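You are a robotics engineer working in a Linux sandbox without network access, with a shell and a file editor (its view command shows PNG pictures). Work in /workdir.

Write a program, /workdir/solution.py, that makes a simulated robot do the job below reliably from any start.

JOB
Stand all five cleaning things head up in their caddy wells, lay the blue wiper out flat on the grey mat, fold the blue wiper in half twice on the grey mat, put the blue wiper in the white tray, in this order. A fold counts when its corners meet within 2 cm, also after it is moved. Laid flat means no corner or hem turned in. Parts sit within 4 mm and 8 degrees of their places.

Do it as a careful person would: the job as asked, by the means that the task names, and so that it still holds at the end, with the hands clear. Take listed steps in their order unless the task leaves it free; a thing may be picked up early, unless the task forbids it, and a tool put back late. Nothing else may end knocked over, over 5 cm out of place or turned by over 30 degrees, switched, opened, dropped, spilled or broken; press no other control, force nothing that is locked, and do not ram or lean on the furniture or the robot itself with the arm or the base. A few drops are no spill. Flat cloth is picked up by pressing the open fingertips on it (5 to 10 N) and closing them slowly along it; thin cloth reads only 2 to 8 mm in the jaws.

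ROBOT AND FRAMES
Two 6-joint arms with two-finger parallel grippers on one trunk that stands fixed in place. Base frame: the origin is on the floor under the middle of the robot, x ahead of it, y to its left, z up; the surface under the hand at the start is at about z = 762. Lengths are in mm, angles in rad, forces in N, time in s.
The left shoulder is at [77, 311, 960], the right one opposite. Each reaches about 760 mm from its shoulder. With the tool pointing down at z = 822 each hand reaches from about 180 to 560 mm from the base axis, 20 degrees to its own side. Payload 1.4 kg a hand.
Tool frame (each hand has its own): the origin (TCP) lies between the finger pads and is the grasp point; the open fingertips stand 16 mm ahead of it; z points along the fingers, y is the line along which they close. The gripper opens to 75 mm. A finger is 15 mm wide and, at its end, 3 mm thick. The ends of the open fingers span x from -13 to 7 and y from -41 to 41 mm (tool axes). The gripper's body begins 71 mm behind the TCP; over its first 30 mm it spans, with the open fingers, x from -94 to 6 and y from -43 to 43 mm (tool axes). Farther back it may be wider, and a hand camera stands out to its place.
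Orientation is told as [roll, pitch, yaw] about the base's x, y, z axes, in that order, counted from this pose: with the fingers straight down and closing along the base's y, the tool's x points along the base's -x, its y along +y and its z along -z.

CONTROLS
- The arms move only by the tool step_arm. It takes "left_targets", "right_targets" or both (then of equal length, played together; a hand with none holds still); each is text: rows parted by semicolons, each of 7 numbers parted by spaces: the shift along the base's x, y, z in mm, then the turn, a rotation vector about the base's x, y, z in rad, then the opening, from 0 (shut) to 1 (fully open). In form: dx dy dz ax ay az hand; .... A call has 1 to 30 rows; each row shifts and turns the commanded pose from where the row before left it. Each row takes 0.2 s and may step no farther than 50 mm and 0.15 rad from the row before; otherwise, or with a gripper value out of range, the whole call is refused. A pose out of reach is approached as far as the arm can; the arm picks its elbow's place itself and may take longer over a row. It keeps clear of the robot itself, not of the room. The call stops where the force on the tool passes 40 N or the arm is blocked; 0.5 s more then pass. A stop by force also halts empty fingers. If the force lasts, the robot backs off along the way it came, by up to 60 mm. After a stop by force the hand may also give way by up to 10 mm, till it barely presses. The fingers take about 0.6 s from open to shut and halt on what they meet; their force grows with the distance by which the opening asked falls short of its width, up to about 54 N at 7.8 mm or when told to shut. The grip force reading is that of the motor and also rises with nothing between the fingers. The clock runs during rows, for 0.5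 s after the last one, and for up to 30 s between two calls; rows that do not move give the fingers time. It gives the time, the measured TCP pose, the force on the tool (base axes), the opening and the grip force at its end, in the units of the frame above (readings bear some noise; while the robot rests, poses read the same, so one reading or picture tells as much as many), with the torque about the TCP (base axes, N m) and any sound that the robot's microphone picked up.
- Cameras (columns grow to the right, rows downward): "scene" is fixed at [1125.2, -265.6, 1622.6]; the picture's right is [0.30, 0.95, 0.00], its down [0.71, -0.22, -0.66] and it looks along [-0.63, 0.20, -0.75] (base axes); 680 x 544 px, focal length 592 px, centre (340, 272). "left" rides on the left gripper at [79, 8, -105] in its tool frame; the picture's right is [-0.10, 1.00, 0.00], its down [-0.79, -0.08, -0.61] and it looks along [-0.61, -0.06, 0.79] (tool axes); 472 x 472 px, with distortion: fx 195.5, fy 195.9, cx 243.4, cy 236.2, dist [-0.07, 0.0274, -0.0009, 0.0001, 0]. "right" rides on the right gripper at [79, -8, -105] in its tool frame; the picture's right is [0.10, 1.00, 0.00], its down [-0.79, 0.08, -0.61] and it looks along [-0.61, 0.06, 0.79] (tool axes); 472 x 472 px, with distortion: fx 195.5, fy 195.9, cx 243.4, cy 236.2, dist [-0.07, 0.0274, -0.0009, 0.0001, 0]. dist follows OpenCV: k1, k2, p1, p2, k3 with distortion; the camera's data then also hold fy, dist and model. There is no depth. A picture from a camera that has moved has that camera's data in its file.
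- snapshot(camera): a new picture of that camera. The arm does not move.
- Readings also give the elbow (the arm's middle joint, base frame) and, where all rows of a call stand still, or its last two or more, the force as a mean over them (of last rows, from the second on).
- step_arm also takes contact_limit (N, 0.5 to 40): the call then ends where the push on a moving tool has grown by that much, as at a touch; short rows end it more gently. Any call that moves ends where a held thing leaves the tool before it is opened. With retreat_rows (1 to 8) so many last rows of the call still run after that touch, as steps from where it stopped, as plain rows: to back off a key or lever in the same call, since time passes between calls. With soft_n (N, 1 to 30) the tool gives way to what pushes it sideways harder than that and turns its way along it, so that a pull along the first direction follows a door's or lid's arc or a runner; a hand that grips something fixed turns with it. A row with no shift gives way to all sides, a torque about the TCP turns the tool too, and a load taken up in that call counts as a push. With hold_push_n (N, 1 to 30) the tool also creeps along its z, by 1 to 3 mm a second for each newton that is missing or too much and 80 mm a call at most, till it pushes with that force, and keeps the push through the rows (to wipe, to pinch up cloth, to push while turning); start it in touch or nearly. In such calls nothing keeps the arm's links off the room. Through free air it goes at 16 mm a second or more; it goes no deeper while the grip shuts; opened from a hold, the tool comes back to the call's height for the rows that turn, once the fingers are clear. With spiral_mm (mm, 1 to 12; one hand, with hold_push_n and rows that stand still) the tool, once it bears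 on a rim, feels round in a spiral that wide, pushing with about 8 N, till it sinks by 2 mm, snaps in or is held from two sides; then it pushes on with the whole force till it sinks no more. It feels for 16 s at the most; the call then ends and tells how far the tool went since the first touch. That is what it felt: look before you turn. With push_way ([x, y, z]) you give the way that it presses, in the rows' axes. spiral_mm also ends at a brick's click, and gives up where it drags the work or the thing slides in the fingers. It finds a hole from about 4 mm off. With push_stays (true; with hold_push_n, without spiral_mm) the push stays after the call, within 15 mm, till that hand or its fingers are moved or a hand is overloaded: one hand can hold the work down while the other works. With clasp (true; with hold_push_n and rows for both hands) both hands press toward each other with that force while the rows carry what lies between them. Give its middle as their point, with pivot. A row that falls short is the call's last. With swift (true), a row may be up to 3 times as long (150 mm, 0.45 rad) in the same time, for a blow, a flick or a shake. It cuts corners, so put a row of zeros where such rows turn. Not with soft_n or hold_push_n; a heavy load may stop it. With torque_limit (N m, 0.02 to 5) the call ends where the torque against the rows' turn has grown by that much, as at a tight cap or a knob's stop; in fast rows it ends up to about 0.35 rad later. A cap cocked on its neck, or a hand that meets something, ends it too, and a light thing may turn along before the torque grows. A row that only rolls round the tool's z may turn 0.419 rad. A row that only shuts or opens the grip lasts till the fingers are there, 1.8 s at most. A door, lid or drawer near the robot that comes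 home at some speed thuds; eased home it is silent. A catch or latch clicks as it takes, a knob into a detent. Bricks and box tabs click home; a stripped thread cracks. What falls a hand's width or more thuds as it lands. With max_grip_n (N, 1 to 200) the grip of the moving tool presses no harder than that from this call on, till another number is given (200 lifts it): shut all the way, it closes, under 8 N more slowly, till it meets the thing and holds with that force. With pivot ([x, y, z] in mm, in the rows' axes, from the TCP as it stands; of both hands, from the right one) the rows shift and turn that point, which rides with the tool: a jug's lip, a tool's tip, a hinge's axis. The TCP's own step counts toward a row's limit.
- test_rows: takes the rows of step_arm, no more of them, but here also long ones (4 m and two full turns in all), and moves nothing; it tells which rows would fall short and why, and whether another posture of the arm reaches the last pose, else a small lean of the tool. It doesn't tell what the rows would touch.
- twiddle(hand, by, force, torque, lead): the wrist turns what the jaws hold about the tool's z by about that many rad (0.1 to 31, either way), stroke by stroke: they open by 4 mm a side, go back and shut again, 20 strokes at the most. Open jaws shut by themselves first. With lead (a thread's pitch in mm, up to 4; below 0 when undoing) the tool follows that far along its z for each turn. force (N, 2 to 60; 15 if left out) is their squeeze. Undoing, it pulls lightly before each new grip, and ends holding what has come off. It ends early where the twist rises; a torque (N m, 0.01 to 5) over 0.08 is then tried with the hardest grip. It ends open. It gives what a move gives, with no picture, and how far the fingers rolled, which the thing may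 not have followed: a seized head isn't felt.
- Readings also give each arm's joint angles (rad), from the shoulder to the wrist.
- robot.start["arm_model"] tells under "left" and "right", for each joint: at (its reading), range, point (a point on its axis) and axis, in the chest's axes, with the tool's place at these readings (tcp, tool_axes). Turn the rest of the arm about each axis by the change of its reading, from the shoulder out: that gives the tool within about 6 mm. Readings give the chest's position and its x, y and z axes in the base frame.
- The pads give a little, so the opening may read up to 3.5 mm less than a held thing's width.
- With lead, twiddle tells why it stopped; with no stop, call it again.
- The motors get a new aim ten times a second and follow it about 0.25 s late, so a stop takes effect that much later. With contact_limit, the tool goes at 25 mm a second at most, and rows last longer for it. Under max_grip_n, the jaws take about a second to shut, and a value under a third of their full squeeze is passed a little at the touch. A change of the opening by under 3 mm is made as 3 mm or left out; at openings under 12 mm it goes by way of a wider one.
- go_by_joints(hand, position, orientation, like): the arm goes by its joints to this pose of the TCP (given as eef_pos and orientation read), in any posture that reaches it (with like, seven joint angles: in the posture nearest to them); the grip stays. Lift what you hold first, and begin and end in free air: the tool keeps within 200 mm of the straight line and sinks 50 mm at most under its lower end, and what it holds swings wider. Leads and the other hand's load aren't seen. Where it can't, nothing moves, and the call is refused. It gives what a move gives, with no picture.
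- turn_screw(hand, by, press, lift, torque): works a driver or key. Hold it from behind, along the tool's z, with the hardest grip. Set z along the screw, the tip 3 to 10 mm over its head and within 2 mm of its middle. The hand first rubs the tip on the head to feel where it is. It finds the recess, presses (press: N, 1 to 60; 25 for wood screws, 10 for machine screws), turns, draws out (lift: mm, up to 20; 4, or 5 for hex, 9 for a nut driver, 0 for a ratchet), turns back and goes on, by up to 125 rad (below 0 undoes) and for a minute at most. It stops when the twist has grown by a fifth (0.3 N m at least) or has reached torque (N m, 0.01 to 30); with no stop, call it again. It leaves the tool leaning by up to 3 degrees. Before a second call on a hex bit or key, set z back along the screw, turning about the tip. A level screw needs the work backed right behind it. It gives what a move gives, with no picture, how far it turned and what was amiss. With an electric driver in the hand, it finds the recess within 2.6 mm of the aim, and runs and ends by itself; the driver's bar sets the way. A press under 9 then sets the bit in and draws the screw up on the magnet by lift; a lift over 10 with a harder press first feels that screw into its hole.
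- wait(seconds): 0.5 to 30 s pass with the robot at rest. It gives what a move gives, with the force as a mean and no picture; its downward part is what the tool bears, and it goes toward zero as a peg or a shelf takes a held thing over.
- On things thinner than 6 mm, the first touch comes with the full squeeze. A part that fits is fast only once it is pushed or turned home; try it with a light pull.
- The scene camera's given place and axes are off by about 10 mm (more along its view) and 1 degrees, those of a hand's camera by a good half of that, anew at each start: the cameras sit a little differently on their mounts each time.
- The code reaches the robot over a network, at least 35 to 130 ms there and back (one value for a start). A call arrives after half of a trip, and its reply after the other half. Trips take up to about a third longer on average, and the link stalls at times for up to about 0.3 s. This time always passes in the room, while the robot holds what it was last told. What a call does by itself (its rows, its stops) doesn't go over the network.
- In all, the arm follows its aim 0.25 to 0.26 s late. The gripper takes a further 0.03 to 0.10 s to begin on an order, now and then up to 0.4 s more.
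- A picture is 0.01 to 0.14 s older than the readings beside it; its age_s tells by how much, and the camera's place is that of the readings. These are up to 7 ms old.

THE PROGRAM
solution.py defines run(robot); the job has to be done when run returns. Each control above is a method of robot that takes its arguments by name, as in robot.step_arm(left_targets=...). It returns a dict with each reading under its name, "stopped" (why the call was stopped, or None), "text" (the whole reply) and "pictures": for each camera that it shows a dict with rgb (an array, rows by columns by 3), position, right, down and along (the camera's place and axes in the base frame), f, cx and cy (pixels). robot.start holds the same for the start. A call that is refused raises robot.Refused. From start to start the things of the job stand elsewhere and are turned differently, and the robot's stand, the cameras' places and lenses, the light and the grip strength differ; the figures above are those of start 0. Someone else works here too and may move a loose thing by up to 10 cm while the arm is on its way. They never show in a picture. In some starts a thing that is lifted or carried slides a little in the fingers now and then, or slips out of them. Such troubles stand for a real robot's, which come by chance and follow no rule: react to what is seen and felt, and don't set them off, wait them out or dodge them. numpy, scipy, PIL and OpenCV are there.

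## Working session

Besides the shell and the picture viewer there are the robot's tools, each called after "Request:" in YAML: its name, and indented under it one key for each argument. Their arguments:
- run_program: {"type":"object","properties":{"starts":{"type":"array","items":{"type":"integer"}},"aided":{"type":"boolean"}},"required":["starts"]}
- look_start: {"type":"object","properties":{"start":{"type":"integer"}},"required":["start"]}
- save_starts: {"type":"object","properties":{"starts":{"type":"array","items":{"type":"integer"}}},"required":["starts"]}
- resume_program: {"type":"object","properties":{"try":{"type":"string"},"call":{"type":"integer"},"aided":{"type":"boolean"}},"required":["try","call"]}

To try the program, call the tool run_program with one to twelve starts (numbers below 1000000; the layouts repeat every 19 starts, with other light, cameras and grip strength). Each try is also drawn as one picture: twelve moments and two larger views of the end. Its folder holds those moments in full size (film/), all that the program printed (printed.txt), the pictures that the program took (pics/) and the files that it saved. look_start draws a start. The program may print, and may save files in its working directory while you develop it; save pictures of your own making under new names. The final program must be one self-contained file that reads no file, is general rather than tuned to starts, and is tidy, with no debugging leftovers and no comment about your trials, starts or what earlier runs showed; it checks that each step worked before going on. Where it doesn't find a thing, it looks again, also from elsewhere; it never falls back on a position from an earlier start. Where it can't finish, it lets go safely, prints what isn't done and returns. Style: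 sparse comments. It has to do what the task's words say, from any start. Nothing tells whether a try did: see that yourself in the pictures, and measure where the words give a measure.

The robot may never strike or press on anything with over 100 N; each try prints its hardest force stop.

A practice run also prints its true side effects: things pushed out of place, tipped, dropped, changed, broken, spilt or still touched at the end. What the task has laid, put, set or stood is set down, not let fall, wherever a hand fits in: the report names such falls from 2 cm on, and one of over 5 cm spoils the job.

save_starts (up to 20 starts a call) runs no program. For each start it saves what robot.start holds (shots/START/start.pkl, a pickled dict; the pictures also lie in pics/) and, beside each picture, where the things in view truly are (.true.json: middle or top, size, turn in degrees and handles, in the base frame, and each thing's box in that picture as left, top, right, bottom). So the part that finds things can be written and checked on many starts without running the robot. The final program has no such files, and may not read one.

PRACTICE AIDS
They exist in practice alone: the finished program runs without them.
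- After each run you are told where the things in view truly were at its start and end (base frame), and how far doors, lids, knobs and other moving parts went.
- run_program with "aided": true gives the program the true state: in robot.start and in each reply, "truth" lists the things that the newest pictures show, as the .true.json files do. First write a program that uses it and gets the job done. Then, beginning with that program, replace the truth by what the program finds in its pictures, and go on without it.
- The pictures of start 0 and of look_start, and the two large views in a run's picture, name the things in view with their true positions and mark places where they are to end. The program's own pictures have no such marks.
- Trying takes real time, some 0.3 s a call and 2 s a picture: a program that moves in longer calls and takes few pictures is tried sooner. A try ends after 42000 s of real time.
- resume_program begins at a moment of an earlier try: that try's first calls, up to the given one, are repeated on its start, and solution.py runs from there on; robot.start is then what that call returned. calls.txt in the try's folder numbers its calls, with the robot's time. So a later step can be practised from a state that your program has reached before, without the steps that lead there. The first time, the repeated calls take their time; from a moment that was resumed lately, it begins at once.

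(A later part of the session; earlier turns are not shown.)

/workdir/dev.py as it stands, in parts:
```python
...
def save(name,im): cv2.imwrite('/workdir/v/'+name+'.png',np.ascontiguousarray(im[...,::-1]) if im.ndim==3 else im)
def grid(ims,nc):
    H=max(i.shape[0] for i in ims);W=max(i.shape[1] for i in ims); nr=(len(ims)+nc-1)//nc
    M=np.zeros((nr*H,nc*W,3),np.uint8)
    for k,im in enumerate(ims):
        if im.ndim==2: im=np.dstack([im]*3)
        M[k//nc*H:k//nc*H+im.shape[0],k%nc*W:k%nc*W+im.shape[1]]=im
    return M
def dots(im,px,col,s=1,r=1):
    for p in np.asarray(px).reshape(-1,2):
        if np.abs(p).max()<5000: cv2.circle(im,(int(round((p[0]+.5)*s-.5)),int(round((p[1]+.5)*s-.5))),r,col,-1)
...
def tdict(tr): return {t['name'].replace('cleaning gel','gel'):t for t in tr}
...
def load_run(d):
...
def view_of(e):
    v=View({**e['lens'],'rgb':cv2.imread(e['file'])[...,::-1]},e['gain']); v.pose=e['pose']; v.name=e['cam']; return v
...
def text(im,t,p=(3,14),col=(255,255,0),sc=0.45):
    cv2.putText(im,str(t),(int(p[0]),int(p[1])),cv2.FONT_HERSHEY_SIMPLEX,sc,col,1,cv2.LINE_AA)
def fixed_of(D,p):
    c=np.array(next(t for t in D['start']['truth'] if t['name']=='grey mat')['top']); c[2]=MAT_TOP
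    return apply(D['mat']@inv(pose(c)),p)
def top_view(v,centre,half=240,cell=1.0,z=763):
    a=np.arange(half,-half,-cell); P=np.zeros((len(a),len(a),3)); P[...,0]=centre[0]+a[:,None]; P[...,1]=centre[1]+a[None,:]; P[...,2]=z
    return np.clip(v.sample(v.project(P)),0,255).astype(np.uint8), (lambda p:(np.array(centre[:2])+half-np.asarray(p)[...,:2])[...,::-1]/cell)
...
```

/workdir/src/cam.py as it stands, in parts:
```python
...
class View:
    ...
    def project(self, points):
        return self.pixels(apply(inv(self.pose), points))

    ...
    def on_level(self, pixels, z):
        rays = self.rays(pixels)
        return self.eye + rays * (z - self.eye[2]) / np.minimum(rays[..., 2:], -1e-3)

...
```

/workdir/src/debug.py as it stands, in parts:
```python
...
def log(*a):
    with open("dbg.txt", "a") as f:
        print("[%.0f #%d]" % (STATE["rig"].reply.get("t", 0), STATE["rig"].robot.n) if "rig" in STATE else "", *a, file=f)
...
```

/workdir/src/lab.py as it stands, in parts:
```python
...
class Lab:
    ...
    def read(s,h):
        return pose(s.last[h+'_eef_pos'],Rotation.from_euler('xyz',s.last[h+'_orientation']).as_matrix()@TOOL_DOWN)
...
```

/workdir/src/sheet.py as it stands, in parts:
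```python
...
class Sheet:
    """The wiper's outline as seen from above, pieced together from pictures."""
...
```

```bash
cd /workdir && cat src/geom.py src/cam.py src/sheet.py src/models.py src/debug.py exp_lib.py exp_c.py exp_k.py
```

```text
import itertools
from collections import namedtuple

import cv2
import numpy as np
from scipy import ndimage, optimize
from scipy.spatial.transform import Rotation

X, Y, Z = np.eye(3)
TOOL_DOWN = np.diag([-1.0, 1.0, -1.0])
SIDES = ("left", "right")


def vec(*values):
    return np.array(values, float)


def norm(v):
    return float(np.linalg.norm(v))


def unit(v):
    v = np.asarray(v, float)
    return v / np.maximum(np.linalg.norm(v, axis=-1, keepdims=True), 1e-9)


def rot(rotvec):
    return cv2.Rodrigues(np.asarray(rotvec, float))[0]


def rotvec(R):
    return Rotation.from_matrix(R[:3, :3]).as_rotvec()


def wrap(angle, period=2 * np.pi):
    return (angle + period / 2) % period - period / 2


def heading(angle):
    return vec(np.cos(angle), np.sin(angle), 0)


def bearing(v):
    return float(np.arctan2(v[1], v[0]))


def pose(p=(0, 0, 0), R=None):
    T = np.eye(4)
    T[:3, 3] = p
    if R is not None:
        T[:3, :3] = R
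    return T


def inv(T):
    return pose(-T[:3, :3].T @ T[:3, 3], T[:3, :3].T)


def apply(T, points):
    return np.asarray(points, float) @ T[:3, :3].T + T[:3, 3]


def shifted(T, shift):
    return pose(T[:3, 3] + shift, T[:3, :3])


def nudged(T, twist):
    """T shifted by twist[:3] and turned about its own origin by twist[3:]."""
    return pose(T[:3, 3] + twist[:3], rot(twist[3:]) @ T[:3, :3])


def twist_between(A, B):
    return np.r_[B[:3, 3] - A[:3, 3], rotvec(B[:3, :3] @ A[:3, :3].T)]


def tool_pose(p, yaw=0.0, lean=0.0, way=0.0):
    """Fingers down, turned by yaw, then leaned so that they point toward the heading `way`."""
    return pose(p, rot(lean * np.cross(heading(way), Z)) @ rot(yaw * Z) @ TOOL_DOWN)
# Ranges of log(red / green), log(blue / green) and brightness, where the mat reads (140, 140, 140).
COLOURS = {
    "mat": ((-0.08, 0.10), (-0.07, 0.07), (80, 215)),
    "table": ((-1.6, -0.13), (-0.25, 0.03), (12, 170)),
    "wiper": ((-0.85, -0.15), (0.14, 0.50), (28, 255)),
    "slate": ((-0.22, 0.00), (0.10, 0.32), (50, 215)),
    "white": ((-0.13, 0.12), (-0.10, 0.08), (70, 260)),
    "tray": ((-0.06, 0.12), (-0.09, 0.06), (95, 260)),
    "frosted": ((-0.15, 0.15), (-0.10, 0.08), (45, 220)),
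    "black": ((-0.10, 0.25), (-0.08, 0.22), (5, 95)),
    "green": ((-1.8, -0.35), (-0.9, -0.33), (25, 170)),
    "orange": ((0.25, 1.3), (-1.9, -0.35), (55, 260)),
    "yellow": ((-0.03, 0.20), (-2.2, -0.50), (70, 260)),
    "blue": ((-2.6, -0.45), (0.28, 1.0), (35, 260)),
    "bristle": ((0.08, 0.28), (-0.50, -0.16), (50, 235)),
}


def likeness(rgb, colour):
    red, green, blue = (rgb[..., k] + 6.0 for k in range(3))
    value = np.maximum(np.maximum(red, green), blue) - 6.0
    soft = 0.035 + 1.2 / green
    (r0, r1), (b0, b1), (v0, v1) = COLOURS[colour]
    r, b = np.log(red / green), np.log(blue / green)
    out = (np.maximum(np.maximum(r0 - r, r - r1), 0) ** 2 + np.maximum(np.maximum(b0 - b, b - b1), 0) ** 2) / soft ** 2
    out += (np.maximum(v0 - value, 0) / (0.15 * v0)) ** 2 + (np.maximum(value - v1, 0) / (0.1 * v1)) ** 2
    return np.exp(-0.5 * out)


class View:
    """A colour-balanced picture with its lens and the camera's pose."""

    def __init__(self, picture, gain=(1.06, 1.0, 1.0)):
        self.raw = np.asarray(picture["rgb"])
        self.height, self.width = self.raw.shape[:2]
        axes = np.array([picture[k] for k in ("right", "down", "along")], float).T
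        self.told = pose(picture["position"], Rotation.from_matrix(axes).as_matrix())
        self.pose, self.spread = self.told, None
        self.focal = vec(picture["f"], picture.get("fy", picture["f"]))
        self.centre = vec(picture["cx"], picture["cy"]) - 0.5
        self.dist = np.array(picture.get("dist", [0] * 5), float)
        self.image = cv2.GaussianBlur(self.raw.astype(np.float32), (0, 0), 0.6) * np.float32(gain)
        self.covered = np.zeros((self.height, self.width), np.float32)
        self.maps = {}

    @property
    def eye(self):
        return self.pose[:3, 3]

    def distort(self, x, y):
        k1, k2, p1, p2, k3 = self.dist
        r2 = np.minimum(x * x + y * y, 5.0)
        gain = 1 + r2 * (k1 + r2 * (k2 + r2 * k3))
        return (x * gain + 2 * p1 * x * y + p2 * (r2 + 2 * x * x),
                y * gain + p1 * (r2 + 2 * y * y) + 2 * p2 * x * y)

    def pixels(self, local):
        depth = np.maximum(local[..., 2], 0.01)
        bent = self.distort(local[..., 0] / depth, local[..., 1] / depth)
        return np.stack(bent, -1) * self.focal + self.centre

    def project(self, points):
        return self.pixels(apply(inv(self.pose), points))

    def rays(self, pixels):
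        seen = (np.asarray(pixels, float) - self.centre) / self.focal
        flat = seen.copy()
        for _ in range(12):
            flat += 0.8 * (seen - np.stack(self.distort(flat[..., 0], flat[..., 1]), -1))
        return unit(np.concatenate([flat, np.ones_like(flat[..., :1])], -1)) @ self.pose[:3, :3].T

    def on_level(self, pixels, z):
        rays = self.rays(pixels)
        return self.eye + rays * (z - self.eye[2]) / np.minimum(rays[..., 2:], -1e-3)

    def sample(self, pixels, image=None):
        image = self.image if image is None else image
        shape = np.shape(pixels)[:-1]
        flat = np.clip(np.reshape(pixels, (-1, 2)), -10, 2000)
        padded = np.zeros(((len(flat) // 512 + 1) * 512, 2), np.float32)
        padded[:len(flat)] = flat
        got = cv2.remap(image, padded.reshape(-1, 512, 2), None, cv2.INTER_LINEAR, borderMode=cv2.BORDER_REPLICATE)
        return got.reshape(len(padded), -1)[:len(flat)].reshape(shape + image.shape[2:])

    def shows(self, pixels, border=3):
        inside = ((pixels[..., 0] > border) & (pixels[..., 0] < self.width - 1 - border)
                  & (pixels[..., 1] > border) & (pixels[..., 1] < self.height - 1 - border))
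        return inside & (self.sample(pixels, self.covered) < 0.5)

    def map(self, colour):
        if colour not in self.maps:
            self.maps[colour] = likeness(self.image, colour).astype(np.float32)
        return self.maps[colour]

    def evidence(self, points, colour):
        """How much the picture shows this colour at these places, and which of them it shows at all."""
        pixels = self.project(points)
        shown = self.shows(pixels)
        return self.sample(pixels, self.map(colour)) * shown, shown

    def cover(self, corners):
        """Marks what a convex solid with these corners hides."""
        local = apply(inv(self.pose), corners)
        pairs = np.triu_indices(len(local), 1)
        local = np.concatenate([local[pairs[0]] * f + local[pairs[1]] * (1 - f) for f in np.linspace(0, 1, 5)])
        local = local[local[:, 2] > 0.3 * np.linalg.norm(local, axis=1)]
        if len(local) > 2:
            hull = cv2.convexHull(np.round(self.pixels(local)).astype(np.int32))
            cv2.fillConvexPoly(self.covered, hull, 1.0)

    def cover_balls(self, centres, radii):
        for local, radius in zip(apply(inv(self.pose), centres), radii):
            if local[2] > 0.3 * norm(local):
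                size = self.focal[0] * (radius + 6) * norm(local) / local[2] ** 2
                cv2.circle(self.covered, tuple(int(round(v)) for v in self.pixels(local)), int(size) + 1, 1.0, -1)
def crossing(first, second):
    """Where two level lines, each a point and a direction, meet."""
    (p, u), (q, v) = first, second
    sine = np.cross(u, v)[2]
    return p + u * np.cross(q - p, v)[2] / (sine if abs(sine) > 1e-3 else 1e-3)


def line_through(points):
    ux, uy, x, y = cv2.fitLine(np.float32(points[:, :2]), cv2.DIST_HUBER, 2.0, 0.01, 0.01).ravel()
    return vec(x, y, MAT_TOP), vec(ux, uy, 0)


Corner = namedtuple("Corner", "index point inward angle")


class Sheet:
    """The wiper's outline as seen from above, pieced together from pictures."""

    CELL = 2.0
    GRID = np.stack(np.meshgrid(np.arange(140, 900, CELL), np.arange(-720, 520, CELL), [MAT_TOP], indexing="ij"), -1)[:, :, 0]

    def __init__(self, view, solids=(), z=MAT_TOP):
        self.z = z
        self.blue = view.evidence(self.GRID + (z + 1.5 - MAT_TOP) * Z, "wiper")[0]
        for solid in solids:
            self.blue[solid.gap(self.GRID + 5 * Z) < 5] = 0
        self.trace()

    def refine(self, view, centre, radius=90):
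        """Takes a part of the outline from a closer picture; what stands up is cut back by both pictures."""
        near = np.linalg.norm((self.GRID - centre)[..., :2], axis=-1) < radius
        blue, shown = view.evidence(self.GRID[near] + (self.z + 1.5 - MAT_TOP) * Z, "wiper")
        if shown[self.blue[near] > 0.5].any() and blue[shown & (self.blue[near] > 0.5)].mean() < 0.4:
            raise Trouble("the blue wiper isn't where it was seen")
        self.blue[near] = np.where(shown, np.minimum(blue, ndimage.maximum_filter(self.blue, 9)[near]), self.blue[near])
        self.trace()

    def trace(self):
        mask = cv2.morphologyEx(np.uint8(self.blue > 0.55), cv2.MORPH_OPEN, np.ones((2, 2), np.uint8), anchor=(0, 0))
        mask = np.roll(mask, (1, 1), (0, 1))
        contour = max(cv2.findContours(mask, cv2.RETR_EXTERNAL, cv2.CHAIN_APPROX_NONE)[0], key=cv2.contourArea, default=None)
        if contour is None or cv2.contourArea(contour) * self.CELL ** 2 < 4000:
            raise Trouble("the blue wiper isn't in sight")
        ring = ndimage.gaussian_filter1d(self.GRID[contour[:, 0, 1], contour[:, 0, 0]], 1.0, axis=0, mode="wrap")
        twice = np.cross(ring, np.roll(ring, -1, 0))[:, 2].sum()
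        ring = np.concatenate([ring, ring[:1]])[::1 if twice > 0 else -1]
        run = np.r_[0, np.cumsum(np.linalg.norm(np.diff(ring, axis=0), axis=1))]
        self.ring = np.stack([np.interp(np.arange(0, run[-1], self.CELL), run, ring[:, k]) for k in range(3)], 1)
        self.area = abs(twice) / 2 + run[-1] * self.CELL / 2
        self.box = np.c_[cv2.boxPoints(cv2.minAreaRect(np.float32(self.ring[:, :2]))), np.full(4, MAT_TOP)]
        self.middle = self.box.mean(0)
        self.corners = self.find_corners()

    def stretch(self, first, last):
        return self.ring[np.arange(first, first + (last - first) % len(self.ring) + 1) % len(self.ring)]

    def find_corners(self):
        before, after = (unit(np.roll(self.ring, k, 0) - self.ring) for k in (12, -12))
        angles = np.arctan2(np.cross(after, before)[:, 2], (after * before).sum(1)) % (2 * np.pi)
        corners = []
        for k in np.flatnonzero((angles == ndimage.minimum_filter1d(angles, 21, mode="wrap")) & (angles < 2.5)):
            point = crossing(line_through(self.stretch(k - 14, k - 3)), line_through(self.stretch(k + 3, k + 14)))
            corners.append(Corner(k, point if norm(point - self.ring[k]) < 7 else self.ring[k], unit(before[k] + after[k]), angles[k]))
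        return corners

    def corner_near(self, point):
        return min(self.corners, key=lambda corner: norm(corner.point - point) + 15 * corner.angle)

    def edge_point(self, point, out):
        """The outermost place of the outline on a line through the point."""
        aside = np.abs(np.cross(self.ring - point, out)[:, 2])
        reach = ((self.ring - point) @ out)[aside < max(6, aside.min() + 1)]
        return point + out * np.median(reach[reach > reach.max() - 8])

    def quad(self):
        """The corners at which the outline's sides would meet: near right, far right, far left, near left."""
        corners = self.box[np.argsort([bearing(corner - self.middle) for corner in self.box])]
        for reach in (40, 20):
            lines = []
            for a, b in zip(corners, np.roll(corners, -1, 0)):
                along, across = (self.ring - a) @ (b - a) / norm(b - a) ** 2, np.cross(self.ring - a, unit(b - a))[:, 2]
                side = self.ring[(np.abs(along - 0.5) < 0.42) & (np.abs(across) < reach)]
                lines.append(line_through(side) if len(side) > 20 else (a, unit(b - a)))
            corners = np.array([crossing(lines[k - 1], lines[k]) for k in range(4)])
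        return corners

    def misfit(self, length, width):
        """By how many mm the outline departs from a rectangle: in its sides' lengths, in their course, and at each corner."""
        corners = self.quad()
        ends = np.roll(corners, -1, 0)
        sides = np.linalg.norm(ends - corners, axis=1)
        size = min(np.abs(sides - np.tile(pair, 2)).max() for pair in ((length, width), (width, length)))
        gaps = np.linalg.norm(self.ring[:, None] - corners, axis=2)
        strays = np.abs([np.cross(self.ring - a, unit(b - a))[:, 2] for a, b in zip(corners, ends)]).min(0)
        return float(size), float(strays[gaps.min(1) > 30].max()), gaps.min(0)
TABLE, MAT_TOP = 760.0, 761.2
MAT_HALF = vec(195.3, 200.3)
CADDY_HALF, CADDY_TOP = (106.0, 29.0), 34.2
# Each well's place along the caddy and its half size.
WELLS = {"alcohol dispenser": (-76.0, 22.5), "swab tube": (-24.0, 15.5), "flux pen": (14.0, 7.9),
         "board brush": (48.0, (10.7, 6.7)), "gel bottle": (86.0, 11.7)}
SHAPES = {
    "alcohol dispenser": Shape([(0, 34.7, 22.2, 22.2, "white"), (34.7, 60.3, 22, 22, "green"),
                                (60.3, 64, 22.2, 22.2, "white"), (64, 72, 22.2, 15, "white"),
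                                (72, 86, 14, 14, None), (86, 92, 15, 18, None)]),
    "swab tube": Shape([(0, 35, 15, 15, "frosted"), (35, 67.8, 15.2, 15.2, "orange"), (67.8, 71, 15, 15, None),
                        (71, 85, 15.5, 15.5, "orange")]),
    "flux pen": Shape([(0.5, 88.3, 7.5, 7.5, "yellow"), (88.3, 119, 7.5, 6.7, "black")]),
    "board brush": Shape([(0, 98, (10, 5), (10, 5), "black"), (98, 109.5, (10, 5), (10, 5), None),
                          (109.5, 128, (9.3, 5), (9.3, 5), "bristle")]),
    "gel bottle": Shape([(0, 32.7, 11, 11, "blue"), (32.7, 54.9, 11.3, 11.3, "white"), (54.9, 62.7, 11, 8.3, "blue"),
                         (62.7, 73.2, 6.7, 6.7, "white"), (73.2, 88, 3, 2, None)]),
}


def mat_shape():
    shape = Shape([(-2, 0, MAT_HALF, MAT_HALF, None)], step=9, beside="table")
    shape.add_rim(shape.ring(MAT_HALF, 0), "mat")
    return shape


def caddy_shape():
    shape = Shape([(0, CADDY_TOP, CADDY_HALF, CADDY_HALF, None)], step=4)
    shape.add_rim(shape.ring(CADDY_HALF, CADDY_TOP), "slate")
    for place, half in WELLS.values():
        shape.add_rim(Shape([(0, 1, half, half, None)]).ring(half, CADDY_TOP) + place * X, "slate", hole=True)
    return shape


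MAT, CADDY = mat_shape(), caddy_shape()
TRAY = Shape([(0, 25, (109, 109), (110, 110), "tray")], step=8, hollow=Shape([(-50, 80, (102, 102), (102, 102), None)]))
BEAM = Body(Shape([(0, 62, (160, 434), (160, 434), None)]), pose((0, 0, 794)))
import pickle, os, base64, zlib
np.set_printoptions(precision=1, suppress=True, linewidth=200)
LOG = []
STATE = {}
def log(*a):
    with open("dbg.txt", "a") as f:
        print("[%.0f #%d]" % (STATE["rig"].reply.get("t", 0), STATE["rig"].robot.n) if "rig" in STATE else "", *a, file=f)
class Spy:
    def __init__(s, robot):
        s.r = robot; s.start = robot.start; s.Refused = robot.Refused; s.truth = robot.start.get("truth"); s.n = 0
    def __getattr__(s, name):
        f = getattr(s.r, name)
        def call(**k):
            r = f(**k); s.n += 1
            if name == "snapshot": s.truth = r.get("truth")
            return r
        return call
def record(rig, view, picture):
    STATE["rig"] = rig
    view.number = rig.robot.n
    LOG.append(dict(n=rig.robot.n, cam=view.name, view=view, lens={k: v for k, v in picture.items() if k != "rgb"}, gain=rig.gains[view.name].copy(),
                    truth=rig.robot.truth, tools={s: a.pose for s, a in rig.arms.items()}, gaps={s: a.gap for s, a in rig.arms.items()},
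                    joints={s: a.joints for s, a in rig.arms.items()}, t=rig.reply.get("t"), tag=STATE.get("tag")))
    for e in LOG[-12:-11]:
        if "view" in e: e["pose"] = e.pop("view").pose
def dump(rig, **more):
    out = [{**{k: v for k, v in e.items() if k != "view"}, **({"pose": e["view"].pose} if "view" in e else {})} for e in LOG]
    arms = {s: dict(error=a.error, doubt=a.doubt, mount=a.mount, tips=[t[:2] for t in a.tips], sightings=a.sightings) for s, a in rig.arms.items()}
    start = {k: v for k, v in rig.robot.start.items() if k != "pictures"}
    pickle.dump(dict(log=out, arms=arms, mat=rig.mat.pose if rig.mat else None, scene=rig.scene_pose, start=start, gains=rig.gains, **more), open("log.pkl", "wb"))
def truth(rig, name):
    return next((t for t in rig.robot.truth or [] if name in t["name"]), None)
def checkpoint(rig, name, **more):
    """Saves what a resumed run needs."""
    st = STATE.get("start") or rig.robot.start
    start = {k: v for k, v in st.items() if k not in ("pictures", "text")}
    start["pictures"] = {c: {**p, "rgb": np.zeros((4, 4, 3), np.uint8)} for c, p in st["pictures"].items()}
    arms = {s: dict(error=a.error, doubt=a.doubt, sightings=a.sightings, tips=[t[:2] for t in a.tips], opening=a.opening, command=a.command) for s, a in rig.arms.items()}
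    pickle.dump(dict(n=rig.robot.n, t=rig.reply.get('t', 0), start=start, arms=arms, mat=rig.mat.pose, scene=rig.scene_pose, gains=rig.gains, solids={n: b.pose for n, b in rig.solids.items()}, more=more), open(f"cp_{rig.robot.n:04d}_{name}.pkl", "wb"))
def restore(robot):
    Ds = [pickle.loads(zlib.decompress(base64.b64decode(r))) for r in RESUME]
    D = min(Ds, key=lambda D: sum(norm(np.array(D['start']['arm_model'][s]['tcp']) * 0 + D['arms'][s]['command'][:3, 3] - robot.start[s + '_eef_pos']) for s in SIDES) + 10 * abs(D.get('t', 0) - robot.start['t']))
    spy = Spy(robot); now = spy.start; spy.start = STATE["start"] = D["start"]; spy.n = D["n"]
    rig = Rig(spy); STATE["rig"] = rig
    rig.mat, rig.scene_pose, rig.gains = Body(MAT, D["mat"]), D["scene"], D["gains"]
    rig.solids = {n: Body({**SHAPES, 'caddy': CADDY, 'tray': TRAY}[n], T) for n, T in D.get('solids', {}).items()}
    rig.note(now)
    for s, a in rig.arms.items():
        a.__dict__.update(D["arms"][s]); v = View(D["start"]["pictures"][s]); a.tips = [(*t, v.pixels) for t in a.tips]
    return rig, D["more"]
def fixed(rig, p):
    c = np.array(next(t for t in rig.robot.start['truth'] if t['name'] == 'grey mat')['top']); c[2] = MAT_TOP
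    return apply(rig.mat.pose @ inv(pose(c)), p)
def own_corners(rig):
    t = truth(rig, 'blue wiper')
    return t and fixed(rig, np.array(t['own_corners']))
def report(w):
    t = truth(w.rig, 'blue wiper'); S = w.sheet
    if not t: return log('SURVEY area %.2f' % (S.area / SIDE ** 2), np.hstack(S.misfit(SIDE, SIDE)).round())
    c = STATE['own'] = own_corners(w.rig); d = np.linalg.norm(c[:, None] - c, axis=2); q = S.quad()
    log('SURVEY open', t['lies_open'], 'area %.2f' % (S.area / SIDE ** 2), 'misfit', np.hstack(S.misfit(SIDE, SIDE)).round(), 'quad', np.linalg.norm(q - np.roll(q, 1, 0), axis=1).round(),
        'D', d[np.triu_indices(4, 1)].round(), 'z', (c[:, 2] - MAT_TOP).round(), 'top', t['top_z'])
def miss_of(w):
    if 'own' not in STATE: return ''
    return np.linalg.norm(w.sheet.quad()[:, None] - STATE['own'], axis=2).min(1).round()
def pairs(w, tag):
    c = own_corners(w.rig)
    if c is None: return log('PAIRS', tag, 'unseen')
    d = np.linalg.norm(c[:, None] - c, axis=2)[np.triu_indices(4, 1)]; e = np.linalg.norm((c[:, None] - c)[..., :2], axis=2)[np.triu_indices(4, 1)]
    log('PAIRS', tag, d[d < 100].round(), 'xy', e[d < 100].round(), 'rel', (c - vec(*c[0, :2], MAT_TOP)).round().astype(int).tolist())
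def judge(w, what, *points):
    LOG[-1].setdefault('marks', []).extend(points)
    if 'own' in STATE:
        d = np.linalg.norm((np.array(points)[:, None] - STATE['own'])[..., :2], axis=2); log('CHOICE', what, d.argmin(1), d.min(1).round())
def why():
    if 'asked' not in STATE: return ''
    rig, paths, o = STATE['asked']; b = {a: a.balls(np.array(paths[a]) if a in paths else [a.aim], o.get('gap')) for a in rig.arms.values()}; out = []
    for a, p in paths.items():
        q = a.joints_for(np.array(p)); m = a.chain.margin(q); j = np.minimum(q - a.chain.range[:, 0] - vec(0, 0, .25, 0, .1, 0), a.chain.range[:, 1] - q)[m.argmin()].argmin()
        near = min((room(b[a], [s]).min(), n) for n, s in rig.solids.items())
        out.append('%s reach %.2f %d/%d j%d beam %.0f room %.0f %s' % (a.side[0], m.min(), m.argmin(), len(m), j, room(b[a], []).min(), *near))
    return '; '.join(out) + ' apart %.0f' % apart(*b.values()).min()
RESUME = None
def true_solids(rig):
    for t in rig.robot.start['truth']:
        n={'cleaning caddy':'caddy','white tray':'tray','cleaning gel bottle':'gel bottle'}.get(t['name'],t['name'])
        sh={**SHAPES,'caddy':CADDY,'tray':TRAY}.get(n)
        if n=='wiper tray': rig.solids['tray']=Body(TRAY,pose(fixed(rig,vec(*t['top'][:2],TABLE)),rot(np.radians(t['yaw'])*Z)))
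        elif sh and n!='tray':
            R=rot(np.radians(t['yaw'])*Z)
            if t['tilt']>45: R=R@rot(np.pi/2*X)
            rig.solids[n]=Body(sh,pose(fixed(rig,np.array(t['centre']))-R[:,2]*t['size'][2]/2,R))
def setup(robot):
    if RESUME:
        rig,STATE['more']=restore(robot)
        if 'tray' not in rig.solids: true_solids(rig)
        return rig
    rig=Rig(Spy(robot)); rig.find_mat(); true_solids(rig); STATE['more']={}
    rig.park(rig.left)
    for arm in (rig.right,rig.left):
        rig.calibrate(arm); e=arm.error
        log(arm.side,len(arm.sightings),len(arm.tips),np.degrees(e[:6]),e[6:9],np.degrees(e[9:12]),e[12:15],np.degrees(e[15:18]))
        rig.park(arm)
    checkpoint(rig,'cal')
    return rig
def run(robot):
    import traceback
    rig=setup(robot)
    try: main(rig)
    except Exception: log(traceback.format_exc()[-700:]); print('EXCEPTION')
    dump(rig)
def measure(w, tag, a, b, z):
    w.survey(MAT_TOP + z); pairs(w, tag); q = w.sheet.quad()
    log('NOTE sides', np.linalg.norm(q - np.roll(q, -1, 0), axis=1).round(), np.hstack(w.sheet.misfit(a, b)).round())
def main(rig):
    STATE['steps'] = 7
    w = Wiper(rig); w.spread(STATE['more'].get('trailed'), STATE['more'].get('lays', 0)); checkpoint(rig, 'flat')
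    w.lay_ridge(0.5); measure(w, 'half', SIDE, SIDE / 2, 2); checkpoint(rig, 'half')
    w.fold_over(); measure(w, 'quarter', SIDE / 2, SIDE / 2, 4)
    q = w.sheet.quad(); w.examine(q[1:2]); w.pat(q[1] + vec(-22, 20, 0), -Y); measure(w, 'patted', SIDE / 2, SIDE / 2, 4); checkpoint(rig, 'quarter')
    w.put_away(); w.survey(MAT_TOP + 6); pairs(w, 'tray')
def hang(w, tag):
    STATE['tag'] = 'hang'; w.rig.wait(1.5); w.rig.look('scene'); c = own_corners(w.rig); m = (w.left.tip + w.right.tip) / 2
    log('NOTE', tag, (c - m).round().astype(int).tolist(), w.left.gap, w.right.gap)
def shake(w, way, sizes):
    rig = w.rig
    paths = {arm: leaned(arm, [shifted(arm.aim, s * way) for s in sizes], True) for arm in w.holds}
    t = rig.reply['t']; ok = rig.play(paths, swift=True); log('NOTE shook', ok, round(rig.reply['t'] - t, 1), len(sizes))
def main(rig):
    w = Wiper(rig); w.survey(); q = w.sheet.quad(); yaws = {w.right: 0.0, w.left: 0.0}
    w.take(lambda sheet: w.at_hem(sheet, q[1], q[2]), yaws)
    span, middle = norm(w.left.tip - w.right.tip), vec(400, w.mat[1] - 15, MAT_TOP)
    poses = lambda spots: {arm: [at_tip(spot + arm.sign * span / 2 * Y, rot(-arm.sign * 0.25 * X) @ upright(0)[:3, :3]) for spot in spots] for arm in yaws}
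    w.carry(poses([middle + vec(50, 0, 200), middle + 320 * Z]), 25, True); hang(w, 'first')
    for a in (25, 45, 65):
        shake(w, X, a * vec(0.5, -1, 1, -1, 1, -1, 1, -0.7, 0.4, -0.2, 0)); hang(w, 'x%d' % a)
    w.lay(1, yaws, True); w.unpinch(); w.survey()
```

```bash
cd /workdir && cat sv.py sq.py sp.py lg.sh b.sh build.py; ls runs | tail -30 | tr '\n' ' '; grep -h -E "SURVEY|TROUBLE|CHOICE" runs/052_start{0,1,2,3}/dbg.txt | cut -c1-200 | head -70
```

```text
exec(open('dev.py').read())
# sv.py 'run globs' ncols [cell] [tags]: top views of the surveys
ims=[]; cell=float(sys.argv[3]) if len(sys.argv)>3 else 2; tags=(sys.argv[4] if len(sys.argv)>4 else 'survey').split(','); nc=int(sys.argv[2])
for g in sys.argv[1].split():
  for run in sorted(glob.glob('runs/'+g),key=lambda r:(r[:9],len(r),r)):
    if not os.path.exists(run+'/log.pkl'): continue
    D=load_run(run); row=[]
    for e in D['log']:
        if e['cam']=='scene' and e['tag'] in tags:
            v=view_of(e)
            try: S=Sheet(v)
            except Trouble: continue
            im,f=top_view(v,S.middle,half=220,cell=cell); im=np.ascontiguousarray(np.clip(im*1.15,0,255).astype(np.uint8))
            for p in e.get('marks',[]): cv2.circle(im,tuple(int(x) for x in f(p)),7,(0,255,0),1,cv2.LINE_AA)
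            t=tdict(e['truth'] or []).get('blue wiper')
            if t:
                for k,p in enumerate(fixed_of(D,np.array(t['own_corners']))): q=f(v.on_level(v.project(p),763)); dots(im,q,(255,0,0),r=2); text(im,k,q+3,(255,60,60),0.4)
            text(im,f"{run[14:]} #{e['n']} {t['lies_open'] if t else ''}"); row.append(im)
    ims+=row+[row[0]*0]*(-len(row)%nc if os.environ.get('ROWS') else 0) if row else []
save('a',grid(ims,nc))
exec(open('dev.py').read())
# sq.py run tags ncols : hand-camera crops and rectified scene views
ims=[]
for d in sorted(glob.glob('runs/'+sys.argv[1]),key=lambda d:int(d.split('start')[1])):
  D=load_run(d); tags=tuple(sys.argv[2].split(',')); S=int(sys.argv[4]) if len(sys.argv)>4 else 300
  for e in D['log']:
    t=e['tag'] or ''
    if not t.startswith(tags): continue
    v=view_of(e)
    if e['cam']=='scene':
        w=next((x for x in e['truth'] if x['name']=='blue wiper'),None)
        if not w: continue
        c=v.project(fixed_of(D,np.array(w['centre']))).astype(int); h=int(np.clip(np.abs(v.project(fixed_of(D,np.array(w['own_corners'])))-c).max()+14,55,120))
    else: c=v.project(tip_of(e['tools'][e['cam']])).astype(int); h=105 if t.startswith('sc') else 130
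    c=np.clip(c,h,[v.width-h,v.height-h]); im=cv2.resize(np.clip(v.image[c[1]-h:c[1]+h,c[0]-h:c[0]+h]*1.15,0,255).astype(np.uint8),(S,S),interpolation=cv2.INTER_CUBIC)
    if e['cam']!='scene': im=np.ascontiguousarray(im[::-1,::-1])
    text(im,f"{d.split('start')[1]} {e['n']} {t}"); ims.append(im)
save('a',grid(ims,int(sys.argv[3])))
exec(open('dev.py').read())
# sp.py run first last ncols [size] [half]: all pictures of a stretch of calls, hand pictures upright
D=load_run('runs/'+sys.argv[1]); ims=[]; S=int(sys.argv[5]) if len(sys.argv)>5 else 260; H=int(sys.argv[6]) if len(sys.argv)>6 else 75
for e in D['log']:
    if not int(sys.argv[2])<=e['n']<=int(sys.argv[3]) or (os.environ.get('TAGS') and not (e['tag'] or '').startswith(tuple(os.environ['TAGS'].split(',')))): continue
    v=view_of(e)
    if e['cam']=='scene':
        w=next((x for x in e['truth'] if x['name']=='blue wiper'),None)
        if not w: continue
        c=v.project(fixed_of(D,np.array(w['centre']))).astype(int); h=int(np.clip(np.abs(v.project(fixed_of(D,np.array(w['own_corners'])))-c).max()+14,55,150))
    else: c=v.project(tip_of(e['tools'][e['cam']])).astype(int)-[0,H//3]; h=H if e['tag']!='hang' else 150
    c=np.clip(c,h,[v.width-h,v.height-h]); im=cv2.resize(np.clip(v.image[c[1]-h:c[1]+h,c[0]-h:c[0]+h]*1.15,0,255).astype(np.uint8),(S,S),interpolation=cv2.INTER_CUBIC)
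    if e['cam']!='scene': im=np.ascontiguousarray(im[::-1,::-1])
    text(im,f"{e['n']} {e['cam'][0]} {e['tag']}"); ims.append(im)
save('a',grid(ims,int(sys.argv[4])))
#!/bin/bash
# lg.sh NNN : compact logs
for d in $(ls -d /workdir/runs/$1_start* | sort -V); do echo -n "== ${d##*start} "; grep -h "SURVEY\|CHOICE\|TROUBLE\|span\|stopped\|Error\|GAP\|NOTE\|PAIRS" $d/dbg.txt | sed -E 's/^\[[0-9]+ #([0-9]+)\] SURVEY open ([0-9.]+) .*misfit (\[[^]]*\]).* D (\[[^]]*\]) z (\[[^]]*\]).*/|#\1 \2/; s/^\[[0-9]+ #[0-9]+\] //; s/span ([0-9]+).*/s\1/; s/CHOICE //; s/PAIRS //; s/ rel .*//; s/NOTE //; s/lifted (.)[a-z]+ GAP /\1/; s/stopped stopped in row.*held thing left.*/LEFT/; s/\. *\]/]/g; s/\[ +/[/g' | cut -c1-150 | tr '\n' ' '; echo; done
#!/bin/bash
# b.sh "a.py b.py" [checkpoint glob]
cat /workdir/exp_lib.py $1 > /tmp/main.py; python3 /workdir/build.py /tmp/main.py "${@:2}"
import sys,re,base64,zlib,glob
# build.py main.py [final | checkpoint-file]: concatenates the parts
parts=open('/workdir/parts.txt').read().split()
final=len(sys.argv)>2 and sys.argv[2]=='final'
txt=[open(f'/workdir/src/{p}.py').read().rstrip('\n') for p in parts if not(final and p=='debug')]+[open(sys.argv[1]).read().rstrip('\n')]
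s='\n\n\n'.join(txt)+'\n'
if final: s=''.join(l for l in s.splitlines(True) if '#DBG' not in l)
elif len(sys.argv)>2:
    fs=[sorted(glob.glob(g))[-1] for g in sys.argv[2:]]; print('resume from',fs)
    s=s.replace('RESUME = None','RESUME = %r'%[base64.b64encode(zlib.compress(open(f,'rb').read())) for f in fs])
open('/workdir/solution.py','w').write(s); compile(s,'solution.py','exec')
040_start4 040_start5 040_start6 040_start7 040_start8 040_start9 041_start6 042_start6 043_start6 044_start6 045_start6 046_start6 047_start6 048_start6 049_start6 050_start6 051_start6 052_start0 052_start1 052_start10 052_start13 052_start14 052_start17 052_start2 052_start3 052_start5 052_start7 052_start8 052_start9 053_start8 [79 #54] SURVEY open 0.27 area 0.30 misfit [169.  20.  22.  10.  26.  26.] quad [190. 125. 125. 246.] D [133. 146. 112.  20. 185. 187.] z [ 8. -0. -0.  2.] top 828.0
[79 #54] CHOICE drag [3] [1.]
[106 #66] SURVEY open 0.49 area 0.48 misfit [142.  22.  14.  11.   5.   4.] quad [280. 258. 152. 188.] D [ 91.  71. 265. 141. 348. 209.] z [ 5.  2. 19. -0.] top 799.0
[106 #66] CHOICE tip [1] [3.]
[148 #90] SURVEY open 0.6 area 0.63 misfit [151.  27.  24.  11.   5.   8.] quad [282. 252. 298. 143.] D [152. 157. 220. 288. 364. 212.] z [4. 1. 8. 3.] top 789.0
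[148 #90] CHOICE hem [2 1] [2. 4.]
[192 #118] SURVEY open 0.94 area 0.96 misfit [17.  8. 17.  7.  2.  2.] quad [284. 296. 294. 277.] D [282. 400. 283. 288. 408. 289.] z [2. 3. 5. 2.] top 776.0
[192 #118] CHOICE hem [0 3] [ 3. 31.]
[237 #151] SURVEY open 0.93 area 0.94 misfit [27.  6.  9. 11. 12.  7.] quad [267. 287. 300. 287.] D [283. 354. 235. 286. 409. 279.] z [ 2.  4. 11.  2.] top 782.0
[237 #151] CHOICE hem [2 1] [2. 2.]
[283 #180] SURVEY open 0.97 area 0.97 misfit [15.  7.  8.  4.  0.  5.] quad [291. 291. 293. 279.] D [284. 405. 284. 290. 409. 292.] z [2. 5. 6. 2.] top 773.0
[283 #180] CHOICE hem [0 3] [3. 7.]
[326 #210] SURVEY open 0.93 area 0.94 misfit [27.  7.  6.  6.  9.  7.] quad [267. 288. 298. 284.] D [283. 363. 237. 288. 407. 284.] z [2. 5. 5. 2.] top 782.0
[326 #210] CHOICE drag [1] [1.]
[356 #224] SURVEY open 0.27 area 0.37 misfit [182.  71.  14. 136.  20.  27.] quad [285. 217. 338. 112.] D [178.  23. 143. 188. 291. 122.] z [ 2. -0.  8.  2.] top 818.0
[356 #224] CHOICE tip [3] [47.]
[356 #224] TROUBLE the hands can't get at the blue wiper r reach 0.22 19/55 j3 beam 152 room 79 tray apart 290
[360 #228] SURVEY open 0.29 area 0.36 misfit [191.  75.  14. 199.  17.  13.] quad [241. 278. 433. 103.] D [190.  22. 141. 198. 299. 122.] z [ 2. -0.  9.  2.] top 816.0
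[360 #228] CHOICE drag [3] [5.]
[396 #243] SURVEY open 0.34 area 0.38 misfit [160.  12.  15.  13.   5.   3.] quad [216. 139. 257. 134.] D [169. 131. 128.  39. 268. 236.] z [-0.  8.  2. 13.] top 819.0
[396 #243] CHOICE tip [1] [6.]
[396 #243] TROUBLE the hands can't get at the blue wiper r reach 0.17 13/63 j3 beam 70 room 70 alcohol dispenser apart 290
[402 #247] SURVEY open 0.36 area 0.41 misfit [162.  14.  10.  18.   4.   2.] quad [207. 159. 290. 132.] D [169. 131. 115.  39. 266. 232.] z [-0.  8.  2. -0.] top 814.0
[72 #51] SURVEY open 0.23 area 0.25 misfit [155.  43.  13.  47.  15.  17.] quad [139. 141. 163. 205.] D [116. 138. 100.  34. 165. 171.] z [ 1. 11. -0. -0.] top 826.0
[72 #51] CHOICE drag [3] [2.]
[96 #63] SURVEY open 0.36 area 0.26 misfit [145.  74. 120.   3.   5.  11.] quad [263. 149. 196. 162.] D [ 84.  39. 250.  90. 334. 256.] z [ 3.  2.  2. 13.] top 797.0
[96 #63] CHOICE tip [1] [64.]
[96 #63] TROUBLE the hands can't get at the blue wiper r reach 0.17 19/55 j3 beam 144 room 140 alcohol dispenser apart 340
[106 #67] SURVEY open 0.37 area 0.40 misfit [127.  18.   8.  22.   5.  14.] quad [177. 224. 285. 167.] D [ 84.  40. 249.  89. 333. 258.] z [ 2.  2.  2. -0.] top 801.0
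[106 #67] CHOICE drag [1] [64.]
[139 #80] SURVEY open 0.44 area 0.31 misfit [199.  79. 125.   9.   3.   8.] quad [317. 201. 273.  95.] D [ 72.  95. 255. 164. 305. 184.] z [-0. -1.  2.  2.] top 796.0
[139 #80] CHOICE tip [3] [2.]
[183 #106] SURVEY open 0.61 area 0.63 misfit [162.  25.  33.  17.  12.   3.] quad [263. 297. 298. 132.] D [137. 146. 211. 220. 335. 296.] z [2. 5. 2. 2.] top 795.0
[183 #106] CHOICE hem [2 3] [1. 5.]
[226 #135] SURVEY open 0.93 area 0.94 misfit [31. 13. 25.  4.  3.  2.] quad [280. 298. 293. 263.] D [270. 404. 268. 270. 374. 293.] z [ 2. 21.  2.  2.] top 782.0
[226 #135] CHOICE hem [0 1] [ 7. 37.]
[266 #162] SURVEY open 0.84 area 0.84 misfit [37. 15. 22. 13.  9.  4.] quad [270. 257. 263. 287.] D [276. 366. 289. 238. 359. 228.] z [ 2.  4. 21.  2.] top 788.0
[266 #162] CHOICE hem [2 3] [27.  1.]
[315 #194] SURVEY open 0.94 area 0.94 misfit [23. 10. 28.  4.  9.  4.] quad [293. 271. 288. 290.] D [280. 397. 288. 265. 390. 280.] z [ 2. 22.  8.  2.] top 785.0
[315 #194] CHOICE hem [0 1] [ 5. 21.]
[356 #222] SURVEY open 0.93 area 0.94 misfit [28. 12. 18. 10.  7.  3.] quad [266. 284. 299. 285.] D [276. 406. 285. 259. 377. 289.] z [2. 4. 3. 2.] top 779.0
[356 #222] CHOICE drag [3] [5.]
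[383 #234] SURVEY open 0.47 area 0.36 misfit [259.  39.   0.  73.  42.  40.] quad [330. 277.  35. 236.] D [182.  88. 279. 130. 336. 232.] z [ 2.  6.  5. -0.] top 797.0
[383 #234] CHOICE tip [1] [68.]
[383 #234] TROUBLE the hands can't get at the blue wiper r reach 0.17 19/55 j3 beam 144 room 140 alcohol dispenser apart 341
[393 #238] SURVEY open 0.48 area 0.52 misfit [135.  17.  10.  21.   0.   1.] quad [159. 243. 296. 238.] D [183.  88. 281. 131. 339. 235.] z [ 2.  6.  5. -0.] top 793.0
[84 #54] SURVEY open 0.3 area 0.36 misfit [157.  16.   3.  17.  23.   8.] quad [137. 159. 172. 259.] D [135. 146. 134.  54. 214. 189.] z [-0. 27. 11. -0.] top 823.0
[84 #54] CHOICE drag [3] [8.]
[123 #77] SURVEY open 0.36 area 0.45 misfit [140.  58.  96.   5.   2.  13.] quad [325. 174. 238. 154.] D [107.  48. 263. 111. 292. 217.] z [ 2.  2.  3. 13.] top 799.0
[123 #77] CHOICE tip [1] [61.]
[123 #77] TROUBLE the hands can't get at the blue wiper r reach 0.15 19/55 j3 beam 106 room 82 tray apart 271
[129 #81] SURVEY open 0.38 area 0.46 misfit [141.  21.  27.  24.   3.  14.] quad [216. 209. 298. 153.] D [107.  48. 274. 110. 297. 227.] z [ 2.  2.  2. -0.] top 797.0
[129 #81] CHOICE drag [0] [57.]
[153 #93] SURVEY open 0.36 area 0.41 misfit [191.  18.   9.   2.  41.   5.] quad [188. 103. 352. 206.] D [139. 303. 145. 175.  93. 177.] z [10.  2.  2.  3.] top 796.0
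[153 #93] CHOICE tip [2] [3.]
[202 #118] SURVEY open 0.47 area 0.49 misfit [214.   5.   3.   1.   1.   1.] quad [332. 219. 271.  80.] D [173. 312. 167. 274. 112. 170.] z [5. 2. 2. 2.] top 782.0
[202 #118] CHOICE hem [1 2] [2. 3.]
[246 #146] SURVEY open 0.94 area 0.95 misfit [14. 23.  8.  2.  2. 30.] quad [280. 296. 292. 282.] D [289. 409. 229. 293. 324. 243.] z [10.  2.  2.  6.] top 775.0
[246 #146] CHOICE hem [3 0] [61.  4.]
[270 #163] TROUBLE there is no room to lay the blue wiper down r reach 0.34 0/13 j2 beam 23 room 23 alcohol dispenser; l reach 0.28 0/13 j2 beam 23 room 23 alcohol dispenser apart -10
[287 #171] SURVEY open 0.28 area 0.29 misfit [187.  15.  13.  27.   8.  12.] quad [215. 146. 199. 107.] D [149. 139. 191.  55. 117.  72.] z [ 2.  2.  2. 29.] top 806.0
[287 #171] CHOICE drag [3] [94.]
[314 #184] SURVEY open 0.19 area 0.26 misfit [208.  38.   8.  17.  22.  13.] quad [195. 149. 208.  86.] D [ 72. 131. 196.  81. 144.  73.] z [ 6. 20. 20. 65.] top 826.0
[314 #184] CHOICE tip [0] [5.]
[314 #184] TROUBLE the hands can't get at the blue wiper r reach 0.15 18/54 j3 beam 106 room 82 tray apart 270
[319 #188] SURVEY open 0.2 area 0.29 misfit [169.  34.  19.   4.  23.  26.] quad [207. 125. 209. 141.] D [ 69. 127. 213.  79. 158.  90.] z [ 3. 18. 20. 63.] top 824.0
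[319 #188] CHOICE drag [0] [10.]
[353 #200] SURVEY open 0.36 area 0.40 misfit [177.  44.   6.  28.  56.  31.] quad [193. 117. 394. 233.] D [220. 355. 213. 147.  78. 149.] z [9. 1. 2. 2.] top 803.0
[353 #200] CHOICE tip [2] [2.]
[402 #225] SURVEY open 0.56 area 0.58 misfit [257.  14.  11.  32.   2.  31.] quad [ 37. 399. 308. 302.] D [243. 376. 180. 277. 144. 203.] z [2. 2. 2. 4.] top 786.0
```

```bash
cd /workdir && cat dev.py | head -80; cat > sv2.py <<'EOF'
exec(open('dev.py').read())
# sv2.py 'run glob' nfirst [cell] [skip]: the first surveys of each run, two runs a row
ims=[]; n=int(sys.argv[2]); cell=float(sys.argv[3]) if len(sys.argv)>3 else 2.2; skip=int(sys.argv[4]) if len(sys.argv)>4 else 0
for run in sorted(glob.glob('runs/'+sys.argv[1]),key=lambda r:(r[:9],len(r),r)):
    if not os.path.exists(run+'/log.pkl'): continue
    D=load_run(run); row=[]
    for e in [e for e in D['log'] if e['cam']=='scene' and e['tag']=='survey'][skip:skip+n]:
        v=view_of(e)
        try: S=Sheet(v)
        except Trouble: continue
        im,f=top_view(v,S.middle,half=215,cell=cell); im=np.ascontiguousarray(np.clip(im*1.15,0,255).astype(np.uint8))
        for p in e.get('marks',[]): cv2.circle(im,tuple(int(x) for x in f(p)),7,(0,255,0),1,cv2.LINE_AA)
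        t=tdict(e['truth'] or []).get('blue wiper')
        if t:
            for k,p in enumerate(fixed_of(D,np.array(t['own_corners']))): q=f(v.on_level(v.project(p),763)); dots(im,q,(255,0,0),r=2); text(im,k,q+3,(255,60,60),0.4)
        text(im,f"{run[14:]} #{e['n']} {t['lies_open'] if t else ''}"); row.append(im)
    if row: ims+=row+[row[0]*0]*(n-len(row))
save('a',grid(ims,2*n))
EOF
rm -f v/a.png; python3 sv2.py '052_*' 4
```

```text
import pickle,sys,glob,os,json
for f in open('/workdir/parts.txt').read().split(): exec(open(f'/workdir/src/{f}.py').read())
np.set_printoptions(precision=2,suppress=True,linewidth=170)
def save(name,im): cv2.imwrite('/workdir/v/'+name+'.png',np.ascontiguousarray(im[...,::-1]) if im.ndim==3 else im)
def grid(ims,nc):
    H=max(i.shape[0] for i in ims);W=max(i.shape[1] for i in ims); nr=(len(ims)+nc-1)//nc
    M=np.zeros((nr*H,nc*W,3),np.uint8)
    for k,im in enumerate(ims):
        if im.ndim==2: im=np.dstack([im]*3)
        M[k//nc*H:k//nc*H+im.shape[0],k%nc*W:k%nc*W+im.shape[1]]=im
    return M
def dots(im,px,col,s=1,r=1):
    for p in np.asarray(px).reshape(-1,2):
        if np.abs(p).max()<5000: cv2.circle(im,(int(round((p[0]+.5)*s-.5)),int(round((p[1]+.5)*s-.5))),r,col,-1)
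def up(im,s): return cv2.resize(im,None,fx=s,fy=s,interpolation=cv2.INTER_CUBIC)
def truth_pose(t):
    n=t['name']; c=np.array(t['centre']); L=t['size'][2]; yaw=np.radians(t['yaw'])
    R=rot(yaw*Z)
    if t['tilt']>45: R=R@rot(np.pi/2*X)
    return pose(c-R[:,2]*L/2,R)
def tdict(tr): return {t['name'].replace('cleaning gel','gel'):t for t in tr}
def outline_im(v,bodies,s=3,reach=2,box=None,others=()):
    im=up(np.clip(v.image,0,255).astype(np.uint8),s); allp=[]
    for b in bodies:
        p=b.shape.outline(apply(inv(b.pose),v.eye))[0]; w=apply(b.pose,p); w=w[~hidden(w,v.eye,[x for x in (*bodies,*others) if x.shape.length>3])]
        px=v.project(w); px=px[v.shows(px)]; allp.append(px); dots(im,px,(255,0,0),s)
        m=match_outline(v,b,reach,[x for x in (*bodies,*others) if x.shape.length>3])
        if m is not None: dots(im,m[1],(0,255,0),s)
    if box=='auto':
        a=np.concatenate(allp)
        if len(a): lo=np.maximum(a.min(0)-12,0).astype(int); hi=(a.max(0)+12).astype(int); im=im[lo[1]*s:hi[1]*s,lo[0]*s:hi[0]*s]
    return im
def load_run(d):
    D=pickle.load(open(d+'/log.pkl','rb'))
    files={}
    for f in sorted(glob.glob(d+'/pics/*.png')):
        b=os.path.basename(f)
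        if not b.startswith('000'): files.setdefault(b[4:-4],[]).append(f)
    cnt={}
    for e in D['log']:
        cnt[e['cam']]=cnt.get(e['cam'],0)+1
    idx={c:len(files[c])-cnt[c] for c in cnt}
    for e in D['log']:
        e['file']=files[e['cam']][idx[e['cam']]]; idx[e['cam']]+=1
    return D
def view_of(e):
    v=View({**e['lens'],'rgb':cv2.imread(e['file'])[...,::-1]},e['gain']); v.pose=e['pose']; v.name=e['cam']; return v
def lines(im,px,col,s=1,closed=False,w=1):
    cv2.polylines(im,[np.round(((np.asarray(px)+.5)*s-.5)*16).astype(np.int32)],closed,col,w,cv2.LINE_AA,4)
def text(im,t,p=(3,14),col=(255,255,0),sc=0.45):
    cv2.putText(im,str(t),(int(p[0]),int(p[1])),cv2.FONT_HERSHEY_SIMPLEX,sc,col,1,cv2.LINE_AA)
def fixed_of(D,p):
    c=np.array(next(t for t in D['start']['truth'] if t['name']=='grey mat')['top']); c[2]=MAT_TOP
    return apply(D['mat']@inv(pose(c)),p)
def top_view(v,centre,half=240,cell=1.0,z=763):
    a=np.arange(half,-half,-cell); P=np.zeros((len(a),len(a),3)); P[...,0]=centre[0]+a[:,None]; P[...,1]=centre[1]+a[None,:]; P[...,2]=z
    return np.clip(v.sample(v.project(P)),0,255).astype(np.uint8), (lambda p:(np.array(centre[:2])+half-np.asarray(p)[...,:2])[...,::-1]/cell)
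def cloth_sheet(d,tags=None,top=True,cell=1.3,cams=('scene',)):
    D=load_run(d); ims=[]
    for e in D['log']:
        if e['cam'] not in cams or not e['tag'] or (tags and not any(e['tag'].startswith(t) for t in tags)): continue
        v=view_of(e); t=tdict(e['truth'] or []).get('blue wiper')
        if top: im,f=top_view(v,D['mat'][:3,3],cell=cell)
        else: im=np.clip(v.image,0,255).astype(np.uint8); f=v.project
        im=np.ascontiguousarray(im)
        if t:
            c=fixed_of(D,np.array(t['own_corners']))
            for k,p in enumerate(c):
                q=f(v.on_level(v.project(p),763)) if top else f(p); dots(im,q,(255,0,0),r=2); text(im,k,q+3,(255,60,60))
        text(im,f"{d[5:]} #{e['n']} {e['tag']} "+(str(t['lies_open']) if t else '')); ims.append(im)
    return ims
```

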